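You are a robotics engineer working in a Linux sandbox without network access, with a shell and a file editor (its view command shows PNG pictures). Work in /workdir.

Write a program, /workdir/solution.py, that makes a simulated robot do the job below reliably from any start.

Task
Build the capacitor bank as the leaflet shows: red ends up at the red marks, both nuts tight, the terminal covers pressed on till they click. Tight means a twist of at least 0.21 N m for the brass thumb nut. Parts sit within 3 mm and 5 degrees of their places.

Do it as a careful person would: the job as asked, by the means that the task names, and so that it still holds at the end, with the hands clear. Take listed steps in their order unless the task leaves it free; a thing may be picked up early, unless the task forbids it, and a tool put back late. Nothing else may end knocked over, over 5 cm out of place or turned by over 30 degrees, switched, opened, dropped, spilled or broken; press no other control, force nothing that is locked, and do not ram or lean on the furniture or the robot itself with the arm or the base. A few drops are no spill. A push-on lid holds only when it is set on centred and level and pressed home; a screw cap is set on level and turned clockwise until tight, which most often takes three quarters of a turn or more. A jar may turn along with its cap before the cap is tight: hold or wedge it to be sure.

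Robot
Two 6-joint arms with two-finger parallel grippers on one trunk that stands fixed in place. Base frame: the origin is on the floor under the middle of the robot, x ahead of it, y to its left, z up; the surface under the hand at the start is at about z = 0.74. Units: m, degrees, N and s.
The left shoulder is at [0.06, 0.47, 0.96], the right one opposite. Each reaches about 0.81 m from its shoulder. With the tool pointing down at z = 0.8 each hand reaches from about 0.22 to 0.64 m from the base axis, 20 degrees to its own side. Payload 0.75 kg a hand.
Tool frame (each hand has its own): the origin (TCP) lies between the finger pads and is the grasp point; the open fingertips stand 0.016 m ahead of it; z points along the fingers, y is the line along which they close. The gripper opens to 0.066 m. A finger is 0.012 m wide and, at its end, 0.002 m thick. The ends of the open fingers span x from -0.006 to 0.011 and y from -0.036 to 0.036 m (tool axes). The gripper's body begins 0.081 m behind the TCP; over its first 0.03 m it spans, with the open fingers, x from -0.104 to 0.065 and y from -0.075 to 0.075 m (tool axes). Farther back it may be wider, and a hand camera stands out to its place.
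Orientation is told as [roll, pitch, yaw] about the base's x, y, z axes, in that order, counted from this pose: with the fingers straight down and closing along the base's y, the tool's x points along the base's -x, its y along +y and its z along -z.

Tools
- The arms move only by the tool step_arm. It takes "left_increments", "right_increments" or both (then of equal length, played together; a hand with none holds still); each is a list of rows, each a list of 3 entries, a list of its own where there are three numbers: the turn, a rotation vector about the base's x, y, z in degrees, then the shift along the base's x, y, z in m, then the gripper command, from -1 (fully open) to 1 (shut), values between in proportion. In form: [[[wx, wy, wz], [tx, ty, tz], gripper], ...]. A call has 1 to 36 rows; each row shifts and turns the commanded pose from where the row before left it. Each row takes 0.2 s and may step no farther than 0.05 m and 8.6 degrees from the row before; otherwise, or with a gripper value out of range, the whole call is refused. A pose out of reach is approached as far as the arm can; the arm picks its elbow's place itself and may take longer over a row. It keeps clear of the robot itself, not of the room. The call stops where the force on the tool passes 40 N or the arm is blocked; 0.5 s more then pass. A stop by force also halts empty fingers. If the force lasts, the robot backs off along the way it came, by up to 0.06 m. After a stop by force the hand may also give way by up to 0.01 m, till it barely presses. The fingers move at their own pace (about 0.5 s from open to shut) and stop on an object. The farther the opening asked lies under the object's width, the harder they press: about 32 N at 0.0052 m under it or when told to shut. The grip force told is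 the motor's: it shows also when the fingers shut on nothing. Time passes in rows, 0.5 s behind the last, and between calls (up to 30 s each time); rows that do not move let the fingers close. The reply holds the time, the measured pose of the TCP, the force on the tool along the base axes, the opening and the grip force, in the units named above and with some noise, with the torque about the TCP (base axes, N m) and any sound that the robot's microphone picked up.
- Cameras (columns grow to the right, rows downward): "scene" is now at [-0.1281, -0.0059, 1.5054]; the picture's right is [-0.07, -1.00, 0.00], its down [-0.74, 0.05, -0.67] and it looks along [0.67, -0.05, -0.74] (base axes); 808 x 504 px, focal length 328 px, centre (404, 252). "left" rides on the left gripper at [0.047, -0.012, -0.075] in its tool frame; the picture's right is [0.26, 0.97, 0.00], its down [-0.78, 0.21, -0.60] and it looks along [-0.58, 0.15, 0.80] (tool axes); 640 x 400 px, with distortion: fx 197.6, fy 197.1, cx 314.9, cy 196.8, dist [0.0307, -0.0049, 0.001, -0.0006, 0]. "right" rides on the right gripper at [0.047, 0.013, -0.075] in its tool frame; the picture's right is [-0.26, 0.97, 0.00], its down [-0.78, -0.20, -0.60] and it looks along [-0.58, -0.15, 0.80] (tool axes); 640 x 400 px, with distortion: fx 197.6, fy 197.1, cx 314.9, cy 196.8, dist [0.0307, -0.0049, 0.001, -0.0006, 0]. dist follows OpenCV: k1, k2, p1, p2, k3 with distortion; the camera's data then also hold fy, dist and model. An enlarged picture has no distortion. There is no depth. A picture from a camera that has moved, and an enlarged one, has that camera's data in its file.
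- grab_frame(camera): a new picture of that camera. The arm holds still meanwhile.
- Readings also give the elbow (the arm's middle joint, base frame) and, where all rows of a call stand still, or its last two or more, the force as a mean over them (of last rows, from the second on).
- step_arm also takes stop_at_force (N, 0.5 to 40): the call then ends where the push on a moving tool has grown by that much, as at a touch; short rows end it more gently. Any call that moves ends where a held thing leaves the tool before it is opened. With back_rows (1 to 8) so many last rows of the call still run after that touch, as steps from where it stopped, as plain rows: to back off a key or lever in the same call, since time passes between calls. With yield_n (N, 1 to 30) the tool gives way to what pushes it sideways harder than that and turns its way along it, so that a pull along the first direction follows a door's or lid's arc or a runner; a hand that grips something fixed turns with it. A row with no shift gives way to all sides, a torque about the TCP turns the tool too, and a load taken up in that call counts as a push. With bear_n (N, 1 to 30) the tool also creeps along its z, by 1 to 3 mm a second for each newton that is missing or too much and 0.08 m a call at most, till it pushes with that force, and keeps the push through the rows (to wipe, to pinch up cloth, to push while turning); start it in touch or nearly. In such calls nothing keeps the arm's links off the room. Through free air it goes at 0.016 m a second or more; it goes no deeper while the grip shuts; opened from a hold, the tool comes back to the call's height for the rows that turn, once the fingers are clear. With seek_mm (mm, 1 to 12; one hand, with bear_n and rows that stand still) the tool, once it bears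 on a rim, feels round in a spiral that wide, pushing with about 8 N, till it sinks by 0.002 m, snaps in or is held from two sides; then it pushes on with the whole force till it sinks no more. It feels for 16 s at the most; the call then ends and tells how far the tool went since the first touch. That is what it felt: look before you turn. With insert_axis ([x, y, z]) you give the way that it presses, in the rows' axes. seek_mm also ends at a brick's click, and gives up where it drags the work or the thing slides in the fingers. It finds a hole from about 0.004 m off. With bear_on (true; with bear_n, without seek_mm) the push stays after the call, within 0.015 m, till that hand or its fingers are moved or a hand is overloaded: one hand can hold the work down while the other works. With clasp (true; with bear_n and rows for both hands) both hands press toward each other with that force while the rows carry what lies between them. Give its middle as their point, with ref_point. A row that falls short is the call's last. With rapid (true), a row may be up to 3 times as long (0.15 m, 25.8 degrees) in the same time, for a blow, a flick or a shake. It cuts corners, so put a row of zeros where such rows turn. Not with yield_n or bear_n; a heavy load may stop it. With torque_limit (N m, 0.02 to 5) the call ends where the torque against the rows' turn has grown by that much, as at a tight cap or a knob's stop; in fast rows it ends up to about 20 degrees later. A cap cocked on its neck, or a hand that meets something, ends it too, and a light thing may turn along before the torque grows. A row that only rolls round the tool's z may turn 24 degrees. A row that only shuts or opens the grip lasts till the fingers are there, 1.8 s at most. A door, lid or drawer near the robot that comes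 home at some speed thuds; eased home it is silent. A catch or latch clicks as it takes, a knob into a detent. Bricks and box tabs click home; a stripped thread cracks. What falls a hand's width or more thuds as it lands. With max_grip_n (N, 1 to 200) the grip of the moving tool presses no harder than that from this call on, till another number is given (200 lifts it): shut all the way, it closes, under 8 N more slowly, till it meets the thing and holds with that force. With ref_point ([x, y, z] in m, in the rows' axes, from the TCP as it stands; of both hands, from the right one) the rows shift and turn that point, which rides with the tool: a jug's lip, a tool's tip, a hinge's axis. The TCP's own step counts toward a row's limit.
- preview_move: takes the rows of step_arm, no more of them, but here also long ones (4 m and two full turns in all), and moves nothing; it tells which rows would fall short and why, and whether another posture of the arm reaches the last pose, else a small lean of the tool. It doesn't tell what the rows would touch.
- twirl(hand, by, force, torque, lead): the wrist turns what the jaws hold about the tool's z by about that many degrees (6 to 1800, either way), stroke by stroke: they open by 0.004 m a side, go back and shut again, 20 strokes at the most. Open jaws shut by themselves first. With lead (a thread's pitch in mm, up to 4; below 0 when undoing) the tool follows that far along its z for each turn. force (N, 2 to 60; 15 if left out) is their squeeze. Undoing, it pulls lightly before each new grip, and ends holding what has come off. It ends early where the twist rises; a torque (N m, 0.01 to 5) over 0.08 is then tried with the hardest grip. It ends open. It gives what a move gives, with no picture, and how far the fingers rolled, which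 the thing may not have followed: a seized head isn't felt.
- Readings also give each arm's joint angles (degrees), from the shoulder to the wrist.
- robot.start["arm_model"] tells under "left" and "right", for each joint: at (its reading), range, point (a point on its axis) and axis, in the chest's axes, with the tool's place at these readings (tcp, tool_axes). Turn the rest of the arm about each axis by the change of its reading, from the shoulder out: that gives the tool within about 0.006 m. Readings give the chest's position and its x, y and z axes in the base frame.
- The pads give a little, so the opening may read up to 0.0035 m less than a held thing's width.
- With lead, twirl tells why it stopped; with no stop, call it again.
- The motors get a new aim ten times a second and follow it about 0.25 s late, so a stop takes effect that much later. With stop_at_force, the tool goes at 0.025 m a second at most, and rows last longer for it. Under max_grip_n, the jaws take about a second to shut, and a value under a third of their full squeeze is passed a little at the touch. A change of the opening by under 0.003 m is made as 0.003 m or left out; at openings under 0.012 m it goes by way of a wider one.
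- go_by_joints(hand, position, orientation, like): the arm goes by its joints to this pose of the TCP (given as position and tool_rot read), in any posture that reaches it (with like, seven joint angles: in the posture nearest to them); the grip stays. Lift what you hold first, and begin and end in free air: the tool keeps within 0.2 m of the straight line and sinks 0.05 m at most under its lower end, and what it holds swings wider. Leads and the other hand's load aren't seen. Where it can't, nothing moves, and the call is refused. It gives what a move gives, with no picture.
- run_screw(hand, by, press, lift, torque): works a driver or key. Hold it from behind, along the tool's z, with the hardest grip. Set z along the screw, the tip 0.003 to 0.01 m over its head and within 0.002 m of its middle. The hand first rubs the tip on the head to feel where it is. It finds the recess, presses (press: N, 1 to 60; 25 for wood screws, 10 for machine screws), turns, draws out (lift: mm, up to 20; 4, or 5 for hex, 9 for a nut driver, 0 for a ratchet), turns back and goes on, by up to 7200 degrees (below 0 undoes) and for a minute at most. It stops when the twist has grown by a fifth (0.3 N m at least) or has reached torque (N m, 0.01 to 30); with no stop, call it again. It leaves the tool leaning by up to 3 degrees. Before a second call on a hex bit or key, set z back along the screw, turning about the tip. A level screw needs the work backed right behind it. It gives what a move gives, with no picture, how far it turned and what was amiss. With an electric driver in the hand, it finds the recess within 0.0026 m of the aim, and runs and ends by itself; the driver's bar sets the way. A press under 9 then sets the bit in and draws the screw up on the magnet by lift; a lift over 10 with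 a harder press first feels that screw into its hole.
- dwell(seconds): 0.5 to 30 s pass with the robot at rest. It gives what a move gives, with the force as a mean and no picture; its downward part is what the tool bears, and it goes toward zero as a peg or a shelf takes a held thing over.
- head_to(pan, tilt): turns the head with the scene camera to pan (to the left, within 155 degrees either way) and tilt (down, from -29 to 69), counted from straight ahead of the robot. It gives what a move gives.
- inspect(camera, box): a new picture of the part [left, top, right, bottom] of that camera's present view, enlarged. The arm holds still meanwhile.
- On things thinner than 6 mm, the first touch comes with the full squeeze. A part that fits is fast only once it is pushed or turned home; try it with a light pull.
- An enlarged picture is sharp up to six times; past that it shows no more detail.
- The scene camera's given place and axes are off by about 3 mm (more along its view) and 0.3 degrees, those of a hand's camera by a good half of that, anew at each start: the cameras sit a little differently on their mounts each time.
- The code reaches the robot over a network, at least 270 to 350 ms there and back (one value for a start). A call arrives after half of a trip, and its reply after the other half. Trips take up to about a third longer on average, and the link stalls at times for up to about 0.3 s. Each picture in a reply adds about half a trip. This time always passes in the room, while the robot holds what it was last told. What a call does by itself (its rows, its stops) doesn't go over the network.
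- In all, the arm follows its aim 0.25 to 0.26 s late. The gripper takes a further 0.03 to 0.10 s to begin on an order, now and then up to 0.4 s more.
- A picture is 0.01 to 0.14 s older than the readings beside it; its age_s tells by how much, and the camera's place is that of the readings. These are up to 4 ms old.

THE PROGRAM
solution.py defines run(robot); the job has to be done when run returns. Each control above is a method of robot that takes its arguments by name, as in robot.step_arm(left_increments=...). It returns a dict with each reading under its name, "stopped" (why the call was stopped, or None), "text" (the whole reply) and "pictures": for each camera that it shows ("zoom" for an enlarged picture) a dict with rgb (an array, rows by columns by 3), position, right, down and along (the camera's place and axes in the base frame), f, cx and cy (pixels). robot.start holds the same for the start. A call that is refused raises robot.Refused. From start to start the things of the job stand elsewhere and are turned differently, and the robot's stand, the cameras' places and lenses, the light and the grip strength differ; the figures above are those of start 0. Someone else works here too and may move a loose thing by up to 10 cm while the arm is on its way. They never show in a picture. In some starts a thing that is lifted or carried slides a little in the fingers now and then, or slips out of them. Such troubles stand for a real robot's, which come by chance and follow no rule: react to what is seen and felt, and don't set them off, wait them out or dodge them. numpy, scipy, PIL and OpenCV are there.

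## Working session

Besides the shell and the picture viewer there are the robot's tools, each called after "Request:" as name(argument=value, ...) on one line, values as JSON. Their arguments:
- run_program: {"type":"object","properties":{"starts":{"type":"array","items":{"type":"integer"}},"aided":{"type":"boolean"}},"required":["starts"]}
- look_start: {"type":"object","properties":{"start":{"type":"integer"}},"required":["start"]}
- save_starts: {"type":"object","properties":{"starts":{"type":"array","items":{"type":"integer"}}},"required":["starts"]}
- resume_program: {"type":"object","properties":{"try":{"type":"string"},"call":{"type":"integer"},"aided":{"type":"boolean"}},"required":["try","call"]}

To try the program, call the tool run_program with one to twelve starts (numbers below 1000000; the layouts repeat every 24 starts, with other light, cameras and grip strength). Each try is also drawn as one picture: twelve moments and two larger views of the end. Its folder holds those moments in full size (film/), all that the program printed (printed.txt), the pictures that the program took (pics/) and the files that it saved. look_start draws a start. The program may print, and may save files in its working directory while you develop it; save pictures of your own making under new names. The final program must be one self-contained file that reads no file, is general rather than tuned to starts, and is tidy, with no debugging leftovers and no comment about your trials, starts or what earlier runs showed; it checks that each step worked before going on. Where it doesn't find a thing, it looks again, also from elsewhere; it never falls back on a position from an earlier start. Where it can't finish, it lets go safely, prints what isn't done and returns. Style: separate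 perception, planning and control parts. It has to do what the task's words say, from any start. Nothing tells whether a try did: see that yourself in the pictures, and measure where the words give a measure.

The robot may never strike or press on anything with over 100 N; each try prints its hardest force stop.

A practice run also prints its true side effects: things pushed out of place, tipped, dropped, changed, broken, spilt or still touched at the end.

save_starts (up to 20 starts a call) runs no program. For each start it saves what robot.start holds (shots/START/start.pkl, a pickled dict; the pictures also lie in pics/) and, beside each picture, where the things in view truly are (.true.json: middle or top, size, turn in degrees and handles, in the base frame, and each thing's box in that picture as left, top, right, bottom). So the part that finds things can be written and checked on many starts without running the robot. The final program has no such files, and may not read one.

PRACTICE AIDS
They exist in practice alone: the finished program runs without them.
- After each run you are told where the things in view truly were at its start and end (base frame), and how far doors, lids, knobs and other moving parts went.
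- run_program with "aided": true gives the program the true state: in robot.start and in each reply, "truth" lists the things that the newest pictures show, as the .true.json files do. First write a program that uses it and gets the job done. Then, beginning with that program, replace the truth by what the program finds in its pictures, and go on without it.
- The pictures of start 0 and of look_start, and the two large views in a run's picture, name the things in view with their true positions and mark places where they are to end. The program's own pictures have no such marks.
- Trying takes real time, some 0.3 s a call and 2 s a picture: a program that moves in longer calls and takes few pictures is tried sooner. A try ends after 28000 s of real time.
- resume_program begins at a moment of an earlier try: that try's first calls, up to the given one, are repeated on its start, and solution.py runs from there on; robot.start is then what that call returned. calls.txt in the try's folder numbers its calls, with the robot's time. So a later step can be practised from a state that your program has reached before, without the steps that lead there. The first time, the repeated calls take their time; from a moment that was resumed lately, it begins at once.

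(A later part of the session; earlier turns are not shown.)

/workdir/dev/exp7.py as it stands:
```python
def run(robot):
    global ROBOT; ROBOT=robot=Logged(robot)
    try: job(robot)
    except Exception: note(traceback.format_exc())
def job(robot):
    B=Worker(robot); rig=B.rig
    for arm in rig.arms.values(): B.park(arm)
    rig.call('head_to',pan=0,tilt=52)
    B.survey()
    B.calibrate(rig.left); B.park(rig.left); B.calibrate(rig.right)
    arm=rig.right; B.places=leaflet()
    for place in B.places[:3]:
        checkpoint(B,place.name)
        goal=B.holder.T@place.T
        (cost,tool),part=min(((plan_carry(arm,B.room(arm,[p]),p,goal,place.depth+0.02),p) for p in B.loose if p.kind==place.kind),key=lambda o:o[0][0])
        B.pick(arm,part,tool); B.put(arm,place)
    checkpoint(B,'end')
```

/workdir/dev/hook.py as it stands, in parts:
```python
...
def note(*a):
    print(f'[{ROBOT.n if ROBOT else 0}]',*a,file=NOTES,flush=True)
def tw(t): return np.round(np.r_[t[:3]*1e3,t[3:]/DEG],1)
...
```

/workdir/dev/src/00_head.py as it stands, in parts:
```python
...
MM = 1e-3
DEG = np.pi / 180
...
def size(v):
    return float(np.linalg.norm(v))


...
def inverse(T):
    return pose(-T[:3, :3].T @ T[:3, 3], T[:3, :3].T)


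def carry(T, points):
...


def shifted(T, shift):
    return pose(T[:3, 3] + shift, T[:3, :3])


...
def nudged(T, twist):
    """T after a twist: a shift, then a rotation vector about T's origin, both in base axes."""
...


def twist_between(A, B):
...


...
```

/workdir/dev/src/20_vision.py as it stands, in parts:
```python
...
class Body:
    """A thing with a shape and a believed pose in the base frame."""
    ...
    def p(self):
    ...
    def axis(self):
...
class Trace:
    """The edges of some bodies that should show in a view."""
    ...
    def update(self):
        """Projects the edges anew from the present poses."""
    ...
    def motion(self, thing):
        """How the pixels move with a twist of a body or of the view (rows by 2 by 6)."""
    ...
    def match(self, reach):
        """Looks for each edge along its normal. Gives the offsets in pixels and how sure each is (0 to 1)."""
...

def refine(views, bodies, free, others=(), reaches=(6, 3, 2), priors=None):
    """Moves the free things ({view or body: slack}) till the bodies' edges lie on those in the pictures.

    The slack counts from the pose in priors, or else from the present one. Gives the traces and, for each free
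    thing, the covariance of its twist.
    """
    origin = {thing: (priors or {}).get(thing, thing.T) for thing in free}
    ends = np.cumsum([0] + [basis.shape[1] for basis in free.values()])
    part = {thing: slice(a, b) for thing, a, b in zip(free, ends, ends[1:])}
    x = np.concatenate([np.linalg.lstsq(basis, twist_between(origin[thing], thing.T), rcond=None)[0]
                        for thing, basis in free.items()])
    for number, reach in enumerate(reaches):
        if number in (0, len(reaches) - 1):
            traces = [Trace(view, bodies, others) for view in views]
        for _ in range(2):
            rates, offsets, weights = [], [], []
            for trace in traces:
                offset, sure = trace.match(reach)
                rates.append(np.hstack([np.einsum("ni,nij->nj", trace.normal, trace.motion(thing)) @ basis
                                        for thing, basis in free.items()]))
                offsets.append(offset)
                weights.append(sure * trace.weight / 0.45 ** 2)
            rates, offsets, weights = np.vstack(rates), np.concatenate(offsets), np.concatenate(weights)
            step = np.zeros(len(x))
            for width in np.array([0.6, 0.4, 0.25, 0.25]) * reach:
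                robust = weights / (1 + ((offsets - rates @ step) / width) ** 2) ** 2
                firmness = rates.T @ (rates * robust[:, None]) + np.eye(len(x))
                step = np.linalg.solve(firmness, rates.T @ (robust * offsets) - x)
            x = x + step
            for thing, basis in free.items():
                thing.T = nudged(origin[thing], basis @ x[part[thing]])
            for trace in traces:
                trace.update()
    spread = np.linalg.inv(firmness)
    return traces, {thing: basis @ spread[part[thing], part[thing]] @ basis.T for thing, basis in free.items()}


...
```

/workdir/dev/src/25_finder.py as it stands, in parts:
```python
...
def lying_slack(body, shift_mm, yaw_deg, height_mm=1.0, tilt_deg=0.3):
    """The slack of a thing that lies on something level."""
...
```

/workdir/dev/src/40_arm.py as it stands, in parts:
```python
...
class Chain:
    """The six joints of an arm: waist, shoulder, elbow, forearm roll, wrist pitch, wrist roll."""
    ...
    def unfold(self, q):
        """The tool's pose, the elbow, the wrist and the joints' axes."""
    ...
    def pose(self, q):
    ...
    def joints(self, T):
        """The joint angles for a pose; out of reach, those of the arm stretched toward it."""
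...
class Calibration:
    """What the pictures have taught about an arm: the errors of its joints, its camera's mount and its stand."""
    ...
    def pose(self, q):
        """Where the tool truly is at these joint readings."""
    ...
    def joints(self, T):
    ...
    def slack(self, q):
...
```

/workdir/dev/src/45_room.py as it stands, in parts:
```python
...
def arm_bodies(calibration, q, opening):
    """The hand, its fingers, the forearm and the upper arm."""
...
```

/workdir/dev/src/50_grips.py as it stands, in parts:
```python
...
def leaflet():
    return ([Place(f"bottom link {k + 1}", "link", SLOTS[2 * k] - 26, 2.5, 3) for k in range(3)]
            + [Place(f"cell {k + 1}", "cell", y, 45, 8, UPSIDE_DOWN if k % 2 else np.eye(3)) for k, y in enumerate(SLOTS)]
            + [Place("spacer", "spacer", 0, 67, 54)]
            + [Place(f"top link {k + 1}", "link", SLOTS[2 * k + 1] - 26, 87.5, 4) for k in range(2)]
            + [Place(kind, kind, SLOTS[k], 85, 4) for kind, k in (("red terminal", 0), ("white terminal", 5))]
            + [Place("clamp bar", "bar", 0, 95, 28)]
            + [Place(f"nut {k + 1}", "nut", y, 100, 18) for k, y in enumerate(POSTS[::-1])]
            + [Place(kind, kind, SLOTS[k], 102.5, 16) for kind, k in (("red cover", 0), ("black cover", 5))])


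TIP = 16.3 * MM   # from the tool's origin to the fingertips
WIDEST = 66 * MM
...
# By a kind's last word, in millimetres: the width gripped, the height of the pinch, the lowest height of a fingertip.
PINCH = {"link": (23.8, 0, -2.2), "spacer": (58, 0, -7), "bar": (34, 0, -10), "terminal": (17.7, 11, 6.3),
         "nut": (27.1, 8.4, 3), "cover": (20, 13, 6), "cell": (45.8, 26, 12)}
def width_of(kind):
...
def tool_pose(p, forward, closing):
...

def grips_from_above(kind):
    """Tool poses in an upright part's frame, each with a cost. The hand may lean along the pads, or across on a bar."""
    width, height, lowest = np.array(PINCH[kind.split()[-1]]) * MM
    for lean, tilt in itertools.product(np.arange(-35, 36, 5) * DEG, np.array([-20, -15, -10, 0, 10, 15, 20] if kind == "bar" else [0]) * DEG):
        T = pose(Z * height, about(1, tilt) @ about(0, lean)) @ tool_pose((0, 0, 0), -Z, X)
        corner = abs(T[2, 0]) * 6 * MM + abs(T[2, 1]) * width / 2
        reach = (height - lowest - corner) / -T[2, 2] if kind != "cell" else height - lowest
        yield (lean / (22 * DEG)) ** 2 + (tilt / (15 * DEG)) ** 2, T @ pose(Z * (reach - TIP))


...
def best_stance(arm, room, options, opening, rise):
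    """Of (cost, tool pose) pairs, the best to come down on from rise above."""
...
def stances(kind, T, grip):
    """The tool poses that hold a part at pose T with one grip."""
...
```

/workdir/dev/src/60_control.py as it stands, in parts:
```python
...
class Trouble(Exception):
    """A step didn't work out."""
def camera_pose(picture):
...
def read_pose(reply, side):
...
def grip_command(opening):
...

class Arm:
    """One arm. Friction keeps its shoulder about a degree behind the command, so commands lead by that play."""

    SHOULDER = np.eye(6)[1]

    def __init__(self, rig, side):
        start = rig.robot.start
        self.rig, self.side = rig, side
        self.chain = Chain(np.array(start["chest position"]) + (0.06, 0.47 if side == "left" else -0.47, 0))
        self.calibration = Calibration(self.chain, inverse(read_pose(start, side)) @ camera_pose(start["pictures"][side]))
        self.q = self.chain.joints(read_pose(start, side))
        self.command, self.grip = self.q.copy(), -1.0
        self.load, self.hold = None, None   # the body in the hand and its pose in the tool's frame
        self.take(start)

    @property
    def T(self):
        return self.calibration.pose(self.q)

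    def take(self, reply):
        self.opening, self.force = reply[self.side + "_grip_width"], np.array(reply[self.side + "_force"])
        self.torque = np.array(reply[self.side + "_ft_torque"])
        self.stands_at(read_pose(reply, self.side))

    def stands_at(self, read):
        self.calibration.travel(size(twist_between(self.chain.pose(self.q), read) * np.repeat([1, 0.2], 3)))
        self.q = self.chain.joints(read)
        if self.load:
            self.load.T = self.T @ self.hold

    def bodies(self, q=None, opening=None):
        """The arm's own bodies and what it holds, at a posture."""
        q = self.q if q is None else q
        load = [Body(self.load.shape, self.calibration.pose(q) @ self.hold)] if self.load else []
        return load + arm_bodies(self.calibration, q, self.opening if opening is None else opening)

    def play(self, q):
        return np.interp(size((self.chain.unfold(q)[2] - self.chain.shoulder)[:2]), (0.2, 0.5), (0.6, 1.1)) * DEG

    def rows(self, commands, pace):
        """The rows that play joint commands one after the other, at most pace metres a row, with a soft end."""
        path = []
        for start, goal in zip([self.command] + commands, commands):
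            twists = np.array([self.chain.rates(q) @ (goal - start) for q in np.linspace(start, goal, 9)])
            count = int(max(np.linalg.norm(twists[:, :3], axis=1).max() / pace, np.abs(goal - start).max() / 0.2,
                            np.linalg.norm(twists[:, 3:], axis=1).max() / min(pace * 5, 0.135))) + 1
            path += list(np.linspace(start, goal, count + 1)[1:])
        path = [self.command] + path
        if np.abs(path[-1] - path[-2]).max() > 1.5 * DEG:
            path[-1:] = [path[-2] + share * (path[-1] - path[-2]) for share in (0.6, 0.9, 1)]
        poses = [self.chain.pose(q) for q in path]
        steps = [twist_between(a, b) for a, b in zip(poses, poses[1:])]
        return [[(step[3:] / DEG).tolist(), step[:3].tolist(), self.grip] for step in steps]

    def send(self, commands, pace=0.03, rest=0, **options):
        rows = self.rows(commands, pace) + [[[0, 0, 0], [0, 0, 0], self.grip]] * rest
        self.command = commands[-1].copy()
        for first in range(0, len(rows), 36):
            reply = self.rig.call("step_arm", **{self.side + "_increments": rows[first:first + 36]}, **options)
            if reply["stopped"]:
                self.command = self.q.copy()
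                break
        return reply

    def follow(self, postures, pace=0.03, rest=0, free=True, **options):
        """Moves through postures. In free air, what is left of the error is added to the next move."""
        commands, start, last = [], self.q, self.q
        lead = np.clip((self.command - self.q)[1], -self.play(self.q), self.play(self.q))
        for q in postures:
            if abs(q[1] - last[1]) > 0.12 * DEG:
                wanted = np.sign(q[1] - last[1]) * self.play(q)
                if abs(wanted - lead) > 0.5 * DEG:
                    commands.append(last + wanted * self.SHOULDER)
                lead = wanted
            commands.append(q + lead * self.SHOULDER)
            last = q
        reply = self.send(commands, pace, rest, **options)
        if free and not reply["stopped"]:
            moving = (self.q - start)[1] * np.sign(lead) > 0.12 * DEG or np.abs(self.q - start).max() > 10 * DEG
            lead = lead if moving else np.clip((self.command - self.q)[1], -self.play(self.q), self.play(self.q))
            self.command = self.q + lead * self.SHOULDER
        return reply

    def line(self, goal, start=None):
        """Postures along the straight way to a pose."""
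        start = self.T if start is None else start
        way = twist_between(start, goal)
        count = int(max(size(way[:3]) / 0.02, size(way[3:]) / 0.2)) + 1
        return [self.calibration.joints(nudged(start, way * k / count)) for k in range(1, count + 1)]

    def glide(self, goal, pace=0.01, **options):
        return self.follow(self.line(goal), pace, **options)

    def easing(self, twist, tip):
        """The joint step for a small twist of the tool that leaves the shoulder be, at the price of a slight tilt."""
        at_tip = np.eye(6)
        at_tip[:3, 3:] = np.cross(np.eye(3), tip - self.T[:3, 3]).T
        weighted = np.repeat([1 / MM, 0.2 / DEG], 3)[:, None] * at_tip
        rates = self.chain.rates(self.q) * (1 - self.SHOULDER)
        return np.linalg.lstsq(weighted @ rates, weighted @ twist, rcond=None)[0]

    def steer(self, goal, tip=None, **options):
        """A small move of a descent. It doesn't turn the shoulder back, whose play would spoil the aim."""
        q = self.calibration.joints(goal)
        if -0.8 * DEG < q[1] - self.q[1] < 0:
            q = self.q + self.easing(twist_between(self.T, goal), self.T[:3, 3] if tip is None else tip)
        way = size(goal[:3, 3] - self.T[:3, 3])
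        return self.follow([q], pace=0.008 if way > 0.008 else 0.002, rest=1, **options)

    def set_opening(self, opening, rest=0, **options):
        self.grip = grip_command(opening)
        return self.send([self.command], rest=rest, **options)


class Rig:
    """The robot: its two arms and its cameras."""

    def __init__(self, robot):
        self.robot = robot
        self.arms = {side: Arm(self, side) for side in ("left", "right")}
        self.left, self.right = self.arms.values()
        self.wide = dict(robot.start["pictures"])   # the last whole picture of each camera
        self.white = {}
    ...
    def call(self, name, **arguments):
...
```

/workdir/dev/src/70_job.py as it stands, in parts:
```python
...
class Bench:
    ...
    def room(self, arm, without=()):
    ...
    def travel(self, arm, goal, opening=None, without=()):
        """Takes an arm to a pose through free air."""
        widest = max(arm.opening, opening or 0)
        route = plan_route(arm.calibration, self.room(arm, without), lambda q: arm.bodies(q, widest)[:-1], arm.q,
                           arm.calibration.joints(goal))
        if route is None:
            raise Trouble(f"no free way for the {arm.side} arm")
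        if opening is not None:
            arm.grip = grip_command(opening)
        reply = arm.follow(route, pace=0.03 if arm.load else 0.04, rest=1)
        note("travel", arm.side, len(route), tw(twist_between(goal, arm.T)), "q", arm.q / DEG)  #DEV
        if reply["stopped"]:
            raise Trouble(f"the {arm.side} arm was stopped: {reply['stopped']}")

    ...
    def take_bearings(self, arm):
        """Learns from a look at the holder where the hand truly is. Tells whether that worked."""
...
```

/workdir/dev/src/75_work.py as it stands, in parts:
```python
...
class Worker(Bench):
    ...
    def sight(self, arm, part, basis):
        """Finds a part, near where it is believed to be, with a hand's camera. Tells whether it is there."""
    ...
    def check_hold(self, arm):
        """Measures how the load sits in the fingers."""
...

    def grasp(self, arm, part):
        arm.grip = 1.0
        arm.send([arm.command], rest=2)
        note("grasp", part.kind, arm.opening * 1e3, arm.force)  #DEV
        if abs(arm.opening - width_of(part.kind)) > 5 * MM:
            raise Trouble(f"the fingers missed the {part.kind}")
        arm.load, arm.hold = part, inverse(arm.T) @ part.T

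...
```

View /tmp/a.png

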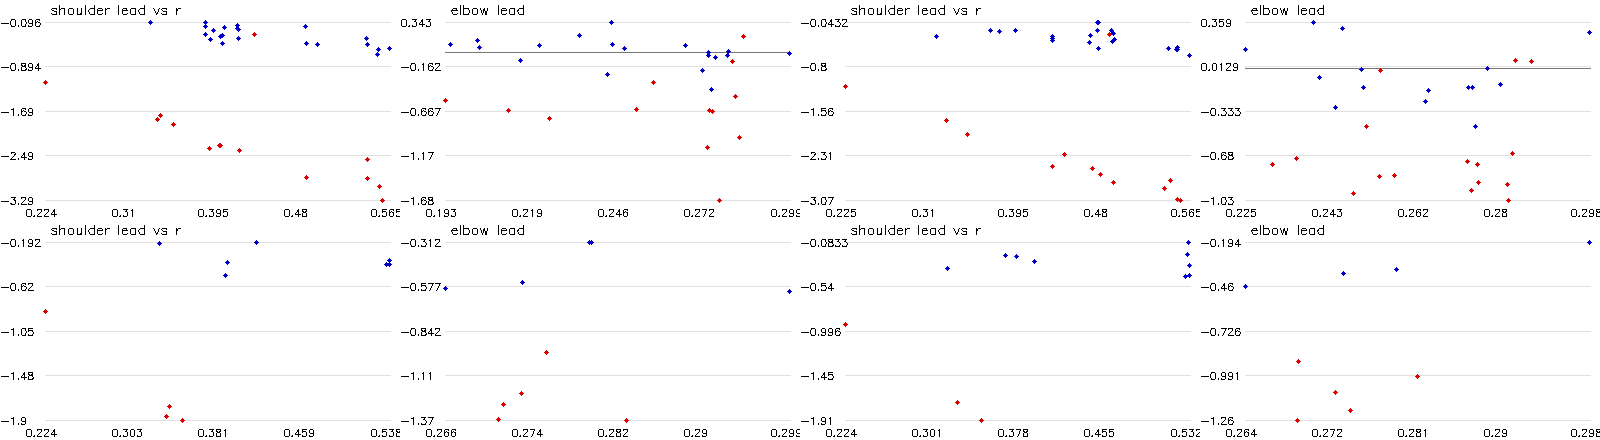

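```bash
cd /workdir/dev; python3 - <<'E'
s=open('src/60_control.py').read()
i=s.index('class Arm:'); j=s.index('class Rig:')
new='''class Arm:
    """One arm. Its soft joints sag and stick, so each command leads its joint by an amount that is learnt on the way."""

    def __init__(self, rig, side):
        start = rig.robot.start
        self.rig, self.side = rig, side
        self.chain = Chain(np.array(start["chest position"]) + (0.06, 0.47 if side == "left" else -0.47, 0))
        self.calibration = Calibration(self.chain, inverse(read_pose(start, side)) @ camera_pose(start["pictures"][side]))
        self.q, self.grip = self.chain.joints(read_pose(start, side)), -1.0
        self.load, self.hold = None, None   # the body in the hand and its pose in the tool's frame
        self.trim = np.zeros((2, 6))        # what the leads lack, going backward and forward
        self.take(start)
        self.recall_command()

    @property
    def T(self):
        return self.calibration.pose(self.q)

    def take(self, reply):
        self.opening, self.force = reply[self.side + "_grip_width"], np.array(reply[self.side + "_force"])
        self.torque = np.array(reply[self.side + "_ft_torque"])
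        self.stands_at(read_pose(reply, self.side))

    def stands_at(self, read):
        self.calibration.travel(size(twist_between(self.chain.pose(self.q), read) * np.repeat([1, 0.2], 3)))
        self.q = self.chain.joints(read)
        if self.load:
            self.load.T = self.T @ self.hold

    def bodies(self, q=None, opening=None):
        """The arm's own bodies and what it holds, at a posture."""
        q = self.q if q is None else q
        load = [Body(self.load.shape, self.calibration.pose(q) @ self.hold)] if self.load else []
        return load + arm_bodies(self.calibration, q, self.opening if opening is None else opening)

    def lead(self, q, heading):
        """The command less the joint angle, for joints that go forward (1), backward (-1) or rest (0)."""
        _, elbow, wrist, _ = self.chain.unfold(q)
        reach, forearm = (size((wrist - joint)[:2]) for joint in (self.chain.shoulder, elbow))
        sag, play = np.array([[0, -3.1 * reach, -1.5 * forearm, 0, 0, 0], [0.08, 2.3 * reach, 1.4 * forearm, 0, 0, 0]]) * DEG
        return sag + play * heading + self.trim.mean(0) + np.diff(self.trim, axis=0)[0] * heading / 2

    def recall_command(self):
        """Reckons the present command from the friction that shows in the force reading. For a hand in free air."""
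        _, elbow, wrist, axes = self.chain.unfold(self.q)
        torques = [axis @ np.cross(wrist - joint, self.force) for axis, joint in zip(axes, [self.chain.shoulder] * 2 + [elbow])]
        self.command = self.chain.pose(self.q + self.lead(self.q, 0) + np.r_[(0, 0.2, 0) - np.multiply(torques, (0.23, 0.33, 0.15)), 0, 0, 0] * DEG)

    def row(self, T):
        """The row that takes the command to a pose, rounded as the robot rounds it."""
        step = twist_between(self.command, T)
        shift, spin = step[:3].round(4), (step[3:] / DEG).round(2)
        self.command = nudged(self.command, np.r_[shift, spin * DEG])
        return [spin.tolist(), shift.tolist(), self.grip]

    def between(self, start, goal, pace):
        """Joint commands from one to another, at most pace metres apart."""
        twists = np.array([self.chain.rates(q) @ (goal - start) for q in np.linspace(start, goal, 9)])
        count = int(max(np.linalg.norm(twists[:, :3], axis=1).max() / pace, np.abs(goal - start).max() / 0.2,
                        np.linalg.norm(twists[:, 3:], axis=1).max() / min(pace * 6, 0.135))) + 1
        return list(np.linspace(start, goal, count + 1)[1:])

    def send(self, poses, **options):
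        for first in range(0, len(poses), 36):
            reply = self.rig.call("step_arm", **{self.side + "_increments": [self.row(T) for T in poses[first:first + 36]]}, **options)
            if reply["stopped"]:
                self.command = self.chain.pose(self.q)
                break
        return reply

    def follow(self, postures, pace=0.03, free=True, **options):
        """Moves through postures. In free air it learns from how far it falls short."""
        path, last = [self.chain.joints(self.command)], self.q
        for q in postures:
            heading = np.clip((q - last) / (0.06 * DEG), -1, 1)
            taken_up = last + self.lead(last, heading)
            if np.abs(taken_up - path[-1]).max() > 0.6 * DEG and free:
                path += self.between(path[-1], taken_up, 0.04)
            path += self.between(path[-1], q + self.lead(q, heading), pace)
            last = q
        if np.abs(path[-1] - path[-2]).max() > 1.2 * DEG:
            path[-1:] = [path[-2] + share * (path[-1] - path[-2]) for share in (0.55, 0.85, 1, 1)]
        reply = self.send([self.chain.pose(q) for q in path[1:]], **options)
        if free and not reply["stopped"]:
            shares = np.clip([-heading, heading], 0, 1)
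            shares[:, 3:] = 1
            self.trim = np.clip(self.trim + 0.55 * shares * np.clip(last - self.q, -0.6 * DEG, 0.6 * DEG), -1.5 * DEG, 1.5 * DEG)
        return reply

    def line(self, goal):
        """Postures along the straight way to a pose."""
        way = twist_between(self.T, goal)
        count = int(max(size(way[:3]) / 0.02, size(way[3:]) / 0.2)) + 1
        return [self.calibration.joints(nudged(self.T, way * k / count)) for k in range(1, count + 1)]

    def glide(self, goal, pace=0.01, **options):
        return self.follow(self.line(goal), pace, **options)

    def steer(self, goal, points=None, **options):
        """A short, exact move. Where a big joint would hardly turn, it rests, and the wrist places the points instead."""
        step = self.calibration.joints(goal) - self.q
        resting = np.r_[(step[:3] > np.array([-0.1, -0.4, -0.25]) * DEG) & (step[:3] < np.array([0.1, 0.05, 0.25]) * DEG), [False] * 3]
        rates = self.chain.rates(self.q)
        arms = (carry(self.T, [Z * TIP]) if points is None else points) - self.T[:3, 3]
        effect = np.vstack([(rates[:3] + np.cross(rates[3:].T, way).T) * [[1], [1], [0.35]] for way in arms] + [rates[3:] * 0.015])
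        step[~resting] = np.linalg.lstsq(effect[:, ~resting], effect @ step, rcond=None)[0]
        step[resting] = 0
        return self.follow([self.q + step], 0.008 if size(goal[:3, 3] - self.T[:3, 3]) > 0.008 else 0.003, **options)

    def set_grip(self, grip, **options):
        self.grip = grip
        return self.send([self.command] * 3, **options)


'''
s=s[:i]+new+s[j:]
open('src/60_control.py','w').write(s)

s=open('src/70_job.py').read()
s=s.replace("reply = arm.follow(route, pace=0.03 if arm.load else 0.04, rest=1)","reply = arm.follow(route, pace=0.03 if arm.load else 0.04)")
open('src/70_job.py','w').write(s)

s=open('src/40_arm.py').read()
s+='''
    def learn_height(self, q, miss):
        """Takes in a touch: the tool stands higher by miss than was thought."""
        rate = self.rates(q)[2] - np.r_[[0] * 6, self.pose(q)[2, :3], [0] * 9]
        gain = self.doubt @ rate / (rate @ self.doubt @ rate + (0.25 * MM) ** 2)
        self.errors, self.doubt = self.errors + gain * miss, self.doubt - np.outer(gain, rate @ self.doubt)
'''
open('src/40_arm.py','w').write(s)

s=open('src/20_vision.py').read()
old=s[s.index("    x = np.concatenate([np.linalg.lstsq(basis, twist_between(origin"):s.index("    spread = np.linalg.inv(firmness)")]
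new='''    x = np.concatenate([np.linalg.lstsq(basis, twist_between(origin[thing], thing.T), rcond=None)[0]
                        for thing, basis in free.items()] + [[0]])
    for number, reach in enumerate(reaches):
        if number in (0, len(reaches) - 1):
            traces = [Trace(view, bodies, others) for view in views]
        for _ in range(2):
            rates, offsets, weights = [], [], []
            for trace in traces:
                offset, sure = trace.match(reach)
                rates.append(np.column_stack([np.einsum("ni,nij->nj", trace.normal, trace.motion(thing)) @ basis
                                              for thing, basis in free.items()] + [np.full(len(offset), BLUR)]))
                offsets.append(offset)
                weights.append(sure * trace.weight / 0.45 ** 2)
            rates, offsets, weights = np.vstack(rates), np.concatenate(offsets), np.concatenate(weights)
            step, x[-1] = np.zeros(len(x)), 0
            for width in np.array([0.6, 0.4, 0.25, 0.25]) * reach:
                robust = weights / (1 + ((offsets - rates @ step) / width) ** 2) ** 2
                firmness = rates.T @ (rates * robust[:, None]) + np.eye(len(x))
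                step = np.linalg.solve(firmness, rates.T @ (robust * offsets) - x)
            x = x + step
            for thing, basis in free.items():
                thing.T = nudged(origin[thing], basis @ x[part[thing]])
            for trace in traces:
                trace.update()
'''
s=s.replace(old,new).replace('''def refine(views''','''BLUR = 0.4   # pixels by which all edges of a picture may lie inside or outside their true places


def refine(views''')
open('src/20_vision.py','w').write(s)

s=open('src/50_grips.py').read()
s=s.replace('SLOTS[2 * k] - 26, 2.5, 3)','SLOTS[2 * k] - 26, 2.5, 4.5)').replace('"link": (23.8, 0, -2.2)','"link": (23.8, 0, -1.8)')
s=s.replace('''def grips_from_above''','''def guides(part):
    """The points of a part that meet its guides first."""
    low, high = part.shape.bounds
    ends = {"link": 0.03, "spacer": 0.184, "bar": 0.184}.get(part.kind, 0)
    return carry(part.T, [(0, y, (low if part.axis[2] > 0 else high)[2]) for y in {-ends, ends}])


def grips_from_above''')
open('src/50_grips.py','w').write(s)

s=open('src/75_work.py').read()
i=s.index('    def grasp(self'); 
s=s[:i]+'''    def feel_floor(self, arm):
        """Touches the holder's floor lightly, to learn how far ahead of the camera the fingertips are."""
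        goal = tool_pose(carry(self.holder.T, (0, -0.104, TIP)), -Z, -X)
        self.travel(arm, shifted(goal, Z * 0.03), 0.012)
        self.take_bearings(arm)
        for gap in (0.012, 0.005):
            arm.steer(shifted(goal, Z * gap))
        for _ in range(8):
            before = arm.T[2, 3]
            arm.steer(shifted(goal, Z * (before - goal[2, 3] - 0.003)), free=False)
            if before - arm.T[2, 3] < 0.4 * MM and before - goal[2, 3] < 0.004:
                break
        self.take_bearings(arm)
        note("floor", (goal[2, 3] - arm.T[2, 3]) * 1e3, arm.calibration.errors[6:9] * 1e3)  #DEV
        arm.calibration.learn_height(arm.q, goal[2, 3] - arm.T[2, 3])
        note("floor", (goal[2, 3] - arm.T[2, 3]) * 1e3, arm.calibration.errors[6:9] * 1e3)  #DEV
        arm.glide(shifted(goal, Z * 0.03))

    def grasp(self, arm, part):
        arm.set_grip(1.0)
        note("grasp", part.kind, arm.opening * 1e3, arm.force)  #DEV
        if abs(arm.opening - width_of(part.kind)) > 5 * MM:
            raise Trouble(f"the fingers missed the {part.kind}")
        arm.load, arm.hold = part, inverse(arm.T) @ part.T

    def pick(self, arm, part, tool):
        """Comes down on a part, grips it and lifts it."""
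        grip, opening = inverse(part.T) @ tool, min(width_of(part.kind) + 0.014, WIDEST)
        self.travel(arm, shifted(tool, Z * 0.045), opening)
        self.take_bearings(arm)
        for gaps, doubt in (((0.018,), 4), ((0.007, 0.002, 0), 1.5)):
            if not self.sight(arm, part, lying_slack(part, doubt, doubt, 0.15, 0.2)):
                raise Trouble(f"the {part.kind} isn't where it was")
            for gap in gaps:
                arm.steer(shifted(part.T @ grip, Z * gap))
                note("  down", gap, tw(twist_between(shifted(part.T @ grip, Z * gap), arm.T)))  #DEV
        for _ in range(3):
            miss = arm.T[:3, 3] - (part.T @ grip)[:3, 3]
            if size(miss[:2]) < 1.2 * MM and abs(miss[2]) < 0.7 * MM:
                break
            arm.steer(part.T @ grip)
            note("  again", tw(twist_between(part.T @ grip, arm.T)))  #DEV
        self.grasp(arm, part)
        self.loose.remove(part)
        arm.glide(shifted(arm.T, Z * 0.035))
        self.check_hold(arm)

    def bring(self, arm, goal, **options):
        """Steers the load to a pose. Tells how far its guides then are from their places, seen from above."""
        arm.steer(goal @ inverse(arm.hold), guides(arm.load), **options)
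        return guides(arm.load) - carry(goal @ inverse(arm.load.T), guides(arm.load))

    def line_up(self, arm, seat, gap):
        """Brings the load right over its seat."""
        for _ in range(8):
            miss = self.bring(arm, shifted(seat, Z * gap))
            note("  line", gap, (miss * 1e3).round(1).ravel(), tw(twist_between(seat, arm.load.T))[3:])  #DEV
            if np.abs(miss[:, :2]).max() < 0.5 * MM and miss[:, 2].min() < 1.2 * MM:
                break

    def lower(self, arm, seat):
        """Lets the load down into its seat. Where it stands on a rim, it is slid round under a light push."""
        push, stuck = np.zeros(3), 0
        while stuck < 24:
            height, around = arm.load.p[2] - seat[2, 3], 2.4 * stuck
            search = 0.4 * MM * np.sqrt(max(stuck - 3, 0)) * np.array([np.cos(around), np.sin(around), 0])
            miss = self.bring(arm, shifted(seat, search + push + Z * max(height - 0.003, -0.003)), free=False).mean(0) + push
            sunk = height - (arm.load.p[2] - seat[2, 3])
            note("  lower", stuck, (push[:2] * 1e3).round(1), tw(twist_between(seat, arm.load.T)), arm.force)  #DEV
            if sunk < 0.6 * MM and height - sunk < 1.5 * MM or height < -0.002:
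                return True
            stuck += sunk < 0.6 * MM
            push = np.clip(0.85 * push - 0.6 * miss * (1, 1, 0), -0.003, 0.003)
        return False

    def put(self, arm, place):
        part, goal = arm.load, self.holder.T @ place.T
        width = width_of(part.kind)
        _, tool = best_stance(arm, self.room(arm), stances(part.kind, goal, inverse(arm.hold)), width + 0.006, place.depth + 0.02)
        if tool is None:
            raise Trouble(f"no way to put in the {place.name}")
        seat = tool @ arm.hold
        self.travel(arm, shifted(tool, Z * (place.depth + 0.025)))
        for gap in (0.012, 0.005):
            self.take_bearings(arm)
            self.check_hold(arm)
            miss = self.bring(arm, shifted(seat, Z * (place.depth + gap)))
            note("  bring", gap, (miss * 1e3).round(1).ravel())  #DEV
        self.line_up(arm, seat, place.depth + 0.0015)
        self.lower(arm, seat)
        self.take_bearings(arm)
        self.check_hold(arm)
        note("held at", tw(twist_between(seat, part.T)))  #DEV
        arm.follow([arm.q], free=False)
        arm.load, place.part = None, part
        arm.set_grip(grip_command(width + 0.007))
        note("released", arm.opening * 1e3, tw(twist_between(tool, arm.T)))  #DEV
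        arm.glide(shifted(arm.T, Z * 0.035))
        self.take_bearings(arm)
        self.sight(arm, part, slack(1.5, 1.5))
        note("seated at", tw(twist_between(seat, part.T)), "trim", arm.trim.ravel() / DEG)  #DEV
        part.T = goal
        self.seated.append(part)
'''
open('src/75_work.py','w').write(s)
s=open('exp7.py').read().replace("B.places=leaflet()","B.places=leaflet(); B.feel_floor(arm)")
open('exp7.py','w').write(s)
E
./build.sh exp7.py && python3 mock.py 1; tail -12 /tmp/mock/notes.txt
```

```text
[57] sight link 0.16 144 [-4.1 -3.3  0.   0.  -0.1  3.1] sd [0.1 0.  0.1 0.2 0.2 0.1]
[57] Traceback (most recent call last):
  File "/workdir/solution.py", line 1636, in run
    try: job(robot)
         ~~~^^^^^^^
  File "/workdir/solution.py", line 1649, in job
    B.pick(arm,part,tool); B.put(arm,place)
    ~~~~~~^^^^^^^^^^^^^^^
  File "/workdir/solution.py", line 1511, in pick
    raise Trouble(f"the {part.kind} isn't where it was")
<run_path>.Trouble: the link isn't where it was
```

Request:
run_program(starts=[1,4])

```text
start 1: the program ran to its end; ended at 287 s after 151 calls; force stops 0; side effects: none; picture: runs/014_start1/film.png
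truly, at the start (base frame, m): capacitor cell middle [0.312, 0.274, 0.763], turned 149.0 degrees; capacitor cell middle [0.471, 0.228, 0.792], turned 74.0 degrees; capacitor cell middle [0.384, 0.044, 0.763], turned 109.0 degrees; capacitor cell middle [0.395, 0.152, 0.792], turned 102.0 degrees; capacitor cell middle [0.678, 0.145, 0.763], turned -29.0 degrees; capacitor cell middle [0.547, 0.228, 0.792], turned 130.0 degrees; link bar middle [0.329, -0.117, 0.756], turned 5.0 degrees; link bar middle [0.333, -0.168, 0.756], turned 2.0 degrees; link bar middle [0.337, -0.22, 0.756], turned 4.0 degrees; link bar middle [0.341, -0.272, 0.756], turned 6.0 degrees; link bar middle [0.344, -0.324, 0.756], turned 3.0 degrees; cell spacer middle [0.565, -0.13, 0.759], turned -93.0 degrees; clamp bar middle [0.642, -0.134, 0.761], turned -93.0 degrees; red terminal middle [0.665, -0.42, 0.756], turned -38.0 degrees; white terminal middle [0.575, -0.433, 0.756], turned 63.0 degrees; red terminal cover middle [0.505, -0.394, 0.751], turned 80.0 degrees
truly, at the end (base frame, m): capacitor cell middle [0.312, 0.274, 0.763], turned 149.0 degrees; capacitor cell middle [0.471, 0.228, 0.792], turned 74.0 degrees; capacitor cell middle [0.384, 0.044, 0.763], turned 109.0 degrees; capacitor cell middle [0.395, 0.152, 0.792], turned 102.0 degrees; capacitor cell middle [0.678, 0.145, 0.763], turned -29.0 degrees; capacitor cell middle [0.547, 0.228, 0.792], turned 130.0 degrees; link bar middle [0.471, -0.026, 0.756], turned 90.0 degrees; link bar middle [0.472, -0.233, 0.756], turned 90.0 degrees; link bar middle [0.471, -0.13, 0.756], turned 90.0 degrees; link bar middle [0.34, -0.272, 0.756], turned 7.0 degrees; link bar middle [0.344, -0.324, 0.756], turned 4.0 degrees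; cell spacer middle [0.565, -0.13, 0.759], turned -93.0 degrees; clamp bar middle [0.642, -0.134, 0.761], turned -93.0 degrees; red terminal middle [0.665, -0.42, 0.756], turned -38.0 degrees; white terminal middle [0.575, -0.433, 0.756], turned 63.0 degrees; red terminal cover middle [0.505, -0.394, 0.751], turned 80.0 degrees

start 4: the program ran to its end; ended at 268 s after 154 calls; force stops 0; side effects: none; picture: runs/014_start4/film.png
truly, at the start (base frame, m): capacitor cell middle [0.582, 0.287, 0.763], turned -148.0 degrees; capacitor cell middle [0.41, 0.279, 0.792], turned 73.0 degrees; capacitor cell middle [0.609, 0.186, 0.763], turned 116.0 degrees; capacitor cell middle [0.333, 0.203, 0.792], turned 101.0 degrees; capacitor cell middle [0.284, 0.084, 0.763], turned -78.0 degrees; capacitor cell middle [0.486, 0.278, 0.792], turned 129.0 degrees; link bar middle [0.319, -0.023, 0.756], turned -5.0 degrees; link bar middle [0.313, -0.075, 0.756], turned -8.0 degrees; link bar middle [0.307, -0.126, 0.756], turned -6.0 degrees; link bar middle [0.301, -0.178, 0.756], turned -4.0 degrees; link bar middle [0.295, -0.23, 0.756], turned -7.0 degrees; cell spacer middle [0.509, -0.086, 0.759], turned -91.0 degrees; clamp bar middle [0.586, -0.088, 0.761], turned -91.0 degrees; red terminal middle [0.4, -0.33, 0.756], turned -34.0 degrees; white terminal middle [0.534, -0.335, 0.756], turned 95.0 degrees; red terminal cover middle [0.356, -0.385, 0.751], turned -162.0 degrees
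truly, at the end (base frame, m): capacitor cell middle [0.582, 0.287, 0.763], turned -148.0 degrees; capacitor cell middle [0.41, 0.279, 0.792], turned 73.0 degrees; capacitor cell middle [0.609, 0.186, 0.763], turned 116.0 degrees; capacitor cell middle [0.333, 0.203, 0.792], turned 101.0 degrees; capacitor cell middle [0.284, 0.084, 0.763], turned -78.0 degrees; capacitor cell middle [0.486, 0.278, 0.792], turned 129.0 degrees; link bar middle [0.421, 0.025, 0.756], turned 89.0 degrees; link bar middle [0.422, -0.183, 0.756], turned 90.0 degrees; link bar middle [0.42, -0.08, 0.756], turned 90.0 degrees; link bar middle [0.301, -0.178, 0.756], turned -4.0 degrees; link bar middle [0.295, -0.23, 0.756], turned -7.0 degrees; cell spacer middle [0.509, -0.086, 0.759], turned -91.0 degrees; clamp bar middle [0.586, -0.088, 0.761], turned -91.0 degrees; red terminal middle [0.4, -0.33, 0.756], turned -34.0 degrees; white terminal middle [0.534, -0.335, 0.756], turned 95.0 degrees; red terminal cover middle [0.356, -0.385, 0.751], turned -162.0 degrees
```

```bash
cd /workdir/runs; cat > ../dev/nt <<'E'
#!/bin/bash
# nt RUN [from-pattern] : compact notes
sed -n "/${2:-=====}/,\$p" /workdir/runs/$1/notes.txt | sed 's/  */ /g; s/\[ /[/g; s/ \]/]/g; s/-0\.\([] ]\)/0\1/g; s/\.\([] ]\)/\1/g; s/ sd \[.*//' | cut -c1-170
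E
chmod +x ../dev/nt; grep travel 014_start1/notes.txt | head -16 | cut -d q -f1 | sed 's/  */ /g'; ../dev/nt 014_start1 floor | grep -v bearings
```

```text
[1] travel left 1 [-1.3 -1.4 -1.3 0.3 0. -0. ] 
[2] travel right 1 [ 0.8 0.2 -0.8 -0.3 -0.3 -0. ] 
[11] travel left 1 [-2.5 1.1 -1.9 0.5 0.3 -0.2] 
[13] travel left 1 [ 1.1 -0.1 -0.4 -0.1 -0.1 -0.3] 
[15] travel left 1 [ 0.7 0.3 -1.6 0.1 -0.2 0.4] 
[17] travel left 1 [ 0.1 -0.4 0.1 -0.3 -0. -0.3] 
[20] travel left 1 [-0.1 -1. 0.6 -0.1 0.3 -0.4] 
[22] travel left 1 [ 0.6 -1.1 -0.5 0.2 -0.7 0.4] 
[24] travel left 1 [-1. -0.4 0.2 0.4 0.1 -0.3] 
[25] travel right 1 [-0.2 -3.1 -0. -0.5 0.4 0.1] 
[27] travel right 1 [ 0.1 -0.2 -1.2 0.2 -0. 0.1] 
[29] travel right 1 [-1.1 -0.3 -2.2 -0.4 0.1 -0.3] 
[31] travel right 1 [-0.7 -0.4 -1. 0.3 -0.2 -0.2] 
[34] travel right 1 [-0.1 1. 0.9 0.4 -0.1 0.7] 
[36] travel right 1 [ 0.6 0.2 0.2 -0.3 -0.1 -0.4] 
[38] travel right 2 [-0.2 -0.8 0.5 -0.3 0.2 -0.4] 
[45] floor 0.40098526012499747 [0.16 0.92 -1.09]
[45] floor 0.014910350377594916 [0.16 0.93 -0.71]
[46] ===== bottom link 1 t=131 real=106
[47] travel right 2 [0.4 -0.9 -0.2 -0.3 0.4 -0.4] q [58.29 25.8 105.07 -19.32 43.64 64.57]
[49] sight link 0.89 144 [0.3 -0.1 0.1 -0.1 0.3 0]
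[50] down 0.018 [-0.9 0.4 0 0.3 0.3 -0.2]
[51] sight link 0.91 144 [-0.3 0.1 0.2 -0.1 0.1 0]
[52] down 0.007 [-0.8 -0.9 -0.9 -0.5 0.5 0]
[53] down 0.002 [0.9 1.4 2.4 0.3 -0.1 -0.1]
[54] down 0 [0.5 0.9 0.7 0.3 -0.2 0]
[55] again [0.3 0.5 -0.9 0.2 -0.1 0]
[56] again [0.6 1 -0.9 0.3 -0.2 0.1]
[57] again [0 0.9 -1 0.2 0 0.1]
[58] grasp link 22.9 [-0.3 -2 0.2]
[60] sight link 0.84 116 [-0.9 1 0.2 -0.1 0.2 -0.2]
[61] travel right 2 [-0.6 -2.4 -1.8 -1.2 0 0] q [43.56 56.66 49.73 9.87 66.28 -52.07]
[63] sight link 0.94 116 [0 0 -0.1 0.1 0.4 0]
[64] bring 0.012 [-0.1 -2.4 -2.7 -0.1 -2.4 -2.2]
[66] sight link 0.91 116 [0.1 0.2 -0.3 0.2 0.1 0]
[67] bring 0.005 [1.4 2.9 4.9 1.8 2.9 4.7]
[68] line 0.006 [-1.4 0.1 0.6 -1.4 0.1 0.5] [0.1 -0.3 0]
[69] line 0.006 [-0.4 0.5 -1.4 -0.3 0.5 -1.4] [0 -0.1 0.1]
[70] lower 0 [0 0] [0.8 1 4 0.2 -0.3 0.1] [-15.4 -15.3 5.7]
[71] lower 1 [-0.5 -0.6] [-0.6 0.1 1.5 0.2 -0.2 0.1] [22.9 23 -0.9]
[72] lower 1 [-0.1 -0.6] [0 0.3 1.7 0.3 -0.4 0] [-8.8 -9.1 7.9]
[73] lower 2 [-0.1 -0.7] [0.2 0 1.5 0.3 -0.4 0] [-8.4 -8.3 6.8]
[74] lower 3 [-0.2 -0.6] [0.3 0 1.4 0.3 -0.4 0] [-9.2 -8.1 7.6]
[76] sight link 0.86 118 [0 0.1 0.3 2.3 0.1 -0.2]
[76] held at [0 0.4 1.7 2.5 -0.3 -0.2]
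[78] released 25.8 [-0.2 -0.4 2.4 0.1 -0.8 0]
[81] sight link 0.94 144 [0.2 0.4 -2.2 -2.3 0.4 -0.3]
[81] seated at [0.3 0.4 -0.6 0.2 0.1 -0.5] trim [-0.26 -0.06 -0.11 0.24 0.2 -0.09 -0.07 -0.14 0.15 0.24 0.2 -0.09]
[81] ===== bottom link 2 t=186 real=165
[82] travel right 2 [-0.9 -1.6 -1.2 -0.1 0.5 -0.2] q [40.32 22.29 110.08 2.25 53.91 32.59]
[84] sight link 0.75 144 [0.2 -0.4 -0.2 -0.1 0.1 0.2]
[85] down 0.018 [0.2 -0.6 0.6 -0.2 0 -0.5]
[86] sight link 0.76 144 [-0.1 -0.4 0 0 0 -0.1]
[87] down 0.007 [0 0.5 -0.2 0 0.1 0.1]
[88] down 0.002 [-1.7 -1 -0.8 -0.4 0.7 0.1]
[89] down 0 [-0.3 0.3 1.4 0 0.3 0.1]
[90] again [1.1 0.7 1.1 0.1 0 0.1]
[91] again [1.2 1 1.1 0.1 0 0]
[92] again [1.1 0.9 0.8 0.2 -0.1 0]
[93] grasp link 22.9 [3.5 4 0]
[95] sight link 0.85 123 [-0.2 0.5 -1 -0.2 -1 0.1]
[96] travel right 2 [-1.3 -2.8 -0.6 -0.6 0.1 -0.2] q [41.56 51.27 58.72 -6.4 76.67 -48.02]
[98] sight link 0.94 123 [-0.1 -0.3 1.3 -1.8 -0.4 -0.3]
[99] bring 0.012 [-0.4 -1.2 -0.6 -1 -1.2 0.1]
[101] sight link 0.98 123 [0 0.1 -0.3 0.4 0 0.1]
[102] bring 0.005 [-0.2 -0.8 -0.1 -0.3 -0.8 0]
[103] line 0.006 [0.2 -0.7 -0.1 0.1 -0.7 0] [-0.1 0.2 -0.1]
[104] line 0.006 [1.5 0.8 -0.1 1.4 0.8 -0.5] [0.3 -0.2 -0.1]
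[105] line 0.006 [1.6 0.8 0.1 1.6 0.8 -0.3] [0.3 -0.2 -0.1]
[106] line 0.006 [0.4 1.5 0 0.8 1.5 -0.6] [0.5 0 0.4]
[107] line 0.006 [0 0.7 -0.6 0 0.8 -1] [0.4 0.1 0]
[108] line 0.006 [-0.8 -0.3 -1.8 -0.8 -0.3 -2] [0.2 0.3 0]
[109] line 0.006 [-0.6 -0.3 0.8 -0.7 -0.3 0.8] [0 0.5 0]
[110] line 0.006 [-2.2 -1.9 -1.7 -2.2 -1.9 -1.5] [-0.2 0.5 0]
[111] lower 0 [0 0] [-0.4 -1 4.1 0 0 -0.1] [-16.9 -15.1 6.4]
[112] lower 1 [0.2 0.6] [-0.2 -1 2.3 0 0.1 -0.1] [-14.9 -12.5 5.1]
[113] lower 1 [0.3 1.1] [-0.1 -0.7 0.1 -0.1 0.1 0] [-17.8 -15.7 4.3]
[114] lower 1 [0.4 1.3] [0.3 0.2 0.2 0 0 0] [-17.6 -16.7 6.2]
[116] sight link 0.89 123 [0 0 -0.2 -0.1 0.1 0.1]
[116] held at [0.4 0.6 -0.2 -0.1 0 0]
[118] released 31.0 [1.1 0.2 -0.6 1.2 0.4 0.1]
[121] sight link 0.94 144 [0.1 0.1 -0.8 0 -0.2 0]
[121] seated at [0.6 0.4 -0.7 -0.2 -0.1 0.1] trim [-0.17 0.05 -0.36 0.15 0.71 -0.22 -0.02 -0.19 -0.13 0.15 0.71 -0.22]
[121] ===== bottom link 3 t=242 real=220
[122] travel right 1 [-1.4 -1.7 -0.4 -0.3 0.9 0.4] q [45.96 26.93 101.79 2.68 57.56 39.47]
[124] sight link 0.79 144 [-0.1 -0.1 0.1 0 0 0.2]
[125] down 0.018 [-0.2 0 1.6 -0.2 0.4 0]
[126] sight link 0.83 144 [-0.2 0 -0.1 0 0.1 0]
[127] down 0.007 [-0.3 -0.3 0.3 -0.2 0.3 -0.1]
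[128] down 0.002 [-1.1 -1.3 0 -0.5 0.5 0]
[129] down 0 [0.2 0 0 -0.2 0.2 -0.1]
[130] grasp link 22.9 [-6.8 -5.7 5.4]
[132] sight link 0.83 124 [0.9 0.7 -1.2 -0.2 -0.8 0]
[133] travel right 2 [-0.9 -0.3 0.1 -0.3 -0.3 0.2] q [32.46 38.62 83.11 -7.56 63.37 -55.99]
[135] sight link 0.98 123 [-0.2 -0.4 1.5 -1.8 -0.3 -0.3]
[136] bring 0.012 [-0.4 -1.2 -0.2 -0.5 -1.2 0.3]
[138] sight link 0.99 123 [0 0.1 -0.2 0.2 0.1 0.1]
[139] bring 0.005 [0.8 0.2 0.6 0.9 0.2 0.4]
[140] line 0.006 [0.2 -0.1 -0.4 0.2 -0.1 -0.4] [0.1 0.1 0]
[141] lower 0 [0 0] [0.3 0.2 2.9 0.1 0 0] [-6.2 -4.4 4.7]
[142] lower 0 [-0.2 -0.1] [0.3 0.3 0.7 0.1 0 0] [-4.1 -3.7 6.8]
[143] lower 0 [-0.3 -0.2] [1.3 0.5 -0.2 0.3 -0.2 0] [11.3 6.8 11.3]
[144] lower 0 [-1 -0.5] [1.2 0.5 -0.2 0.3 -0.3 0] [-2.4 -2.5 9.7]
[146] sight link 0.90 123 [0 0.1 -0.2 -0.5 0 0]
[146] held at [0.6 0.8 -0.3 -0.3 -0.4 -0.1]
[148] released 31.0 [1.9 0.8 -1.1 1.9 -0.5 0.2]
[151] sight link 0.97 144 [-0.4 -0.1 -0.4 -0.1 0.3 0]
[151] seated at [0.8 0.8 -0.6 -0.4 -0.1 0] trim [-0.29 -0.15 -0.12 0.31 0.16 -0.26 0.11 -0.11 0 0.31 0.16 -0.26]
[151] ===== end t=285 real=266
```

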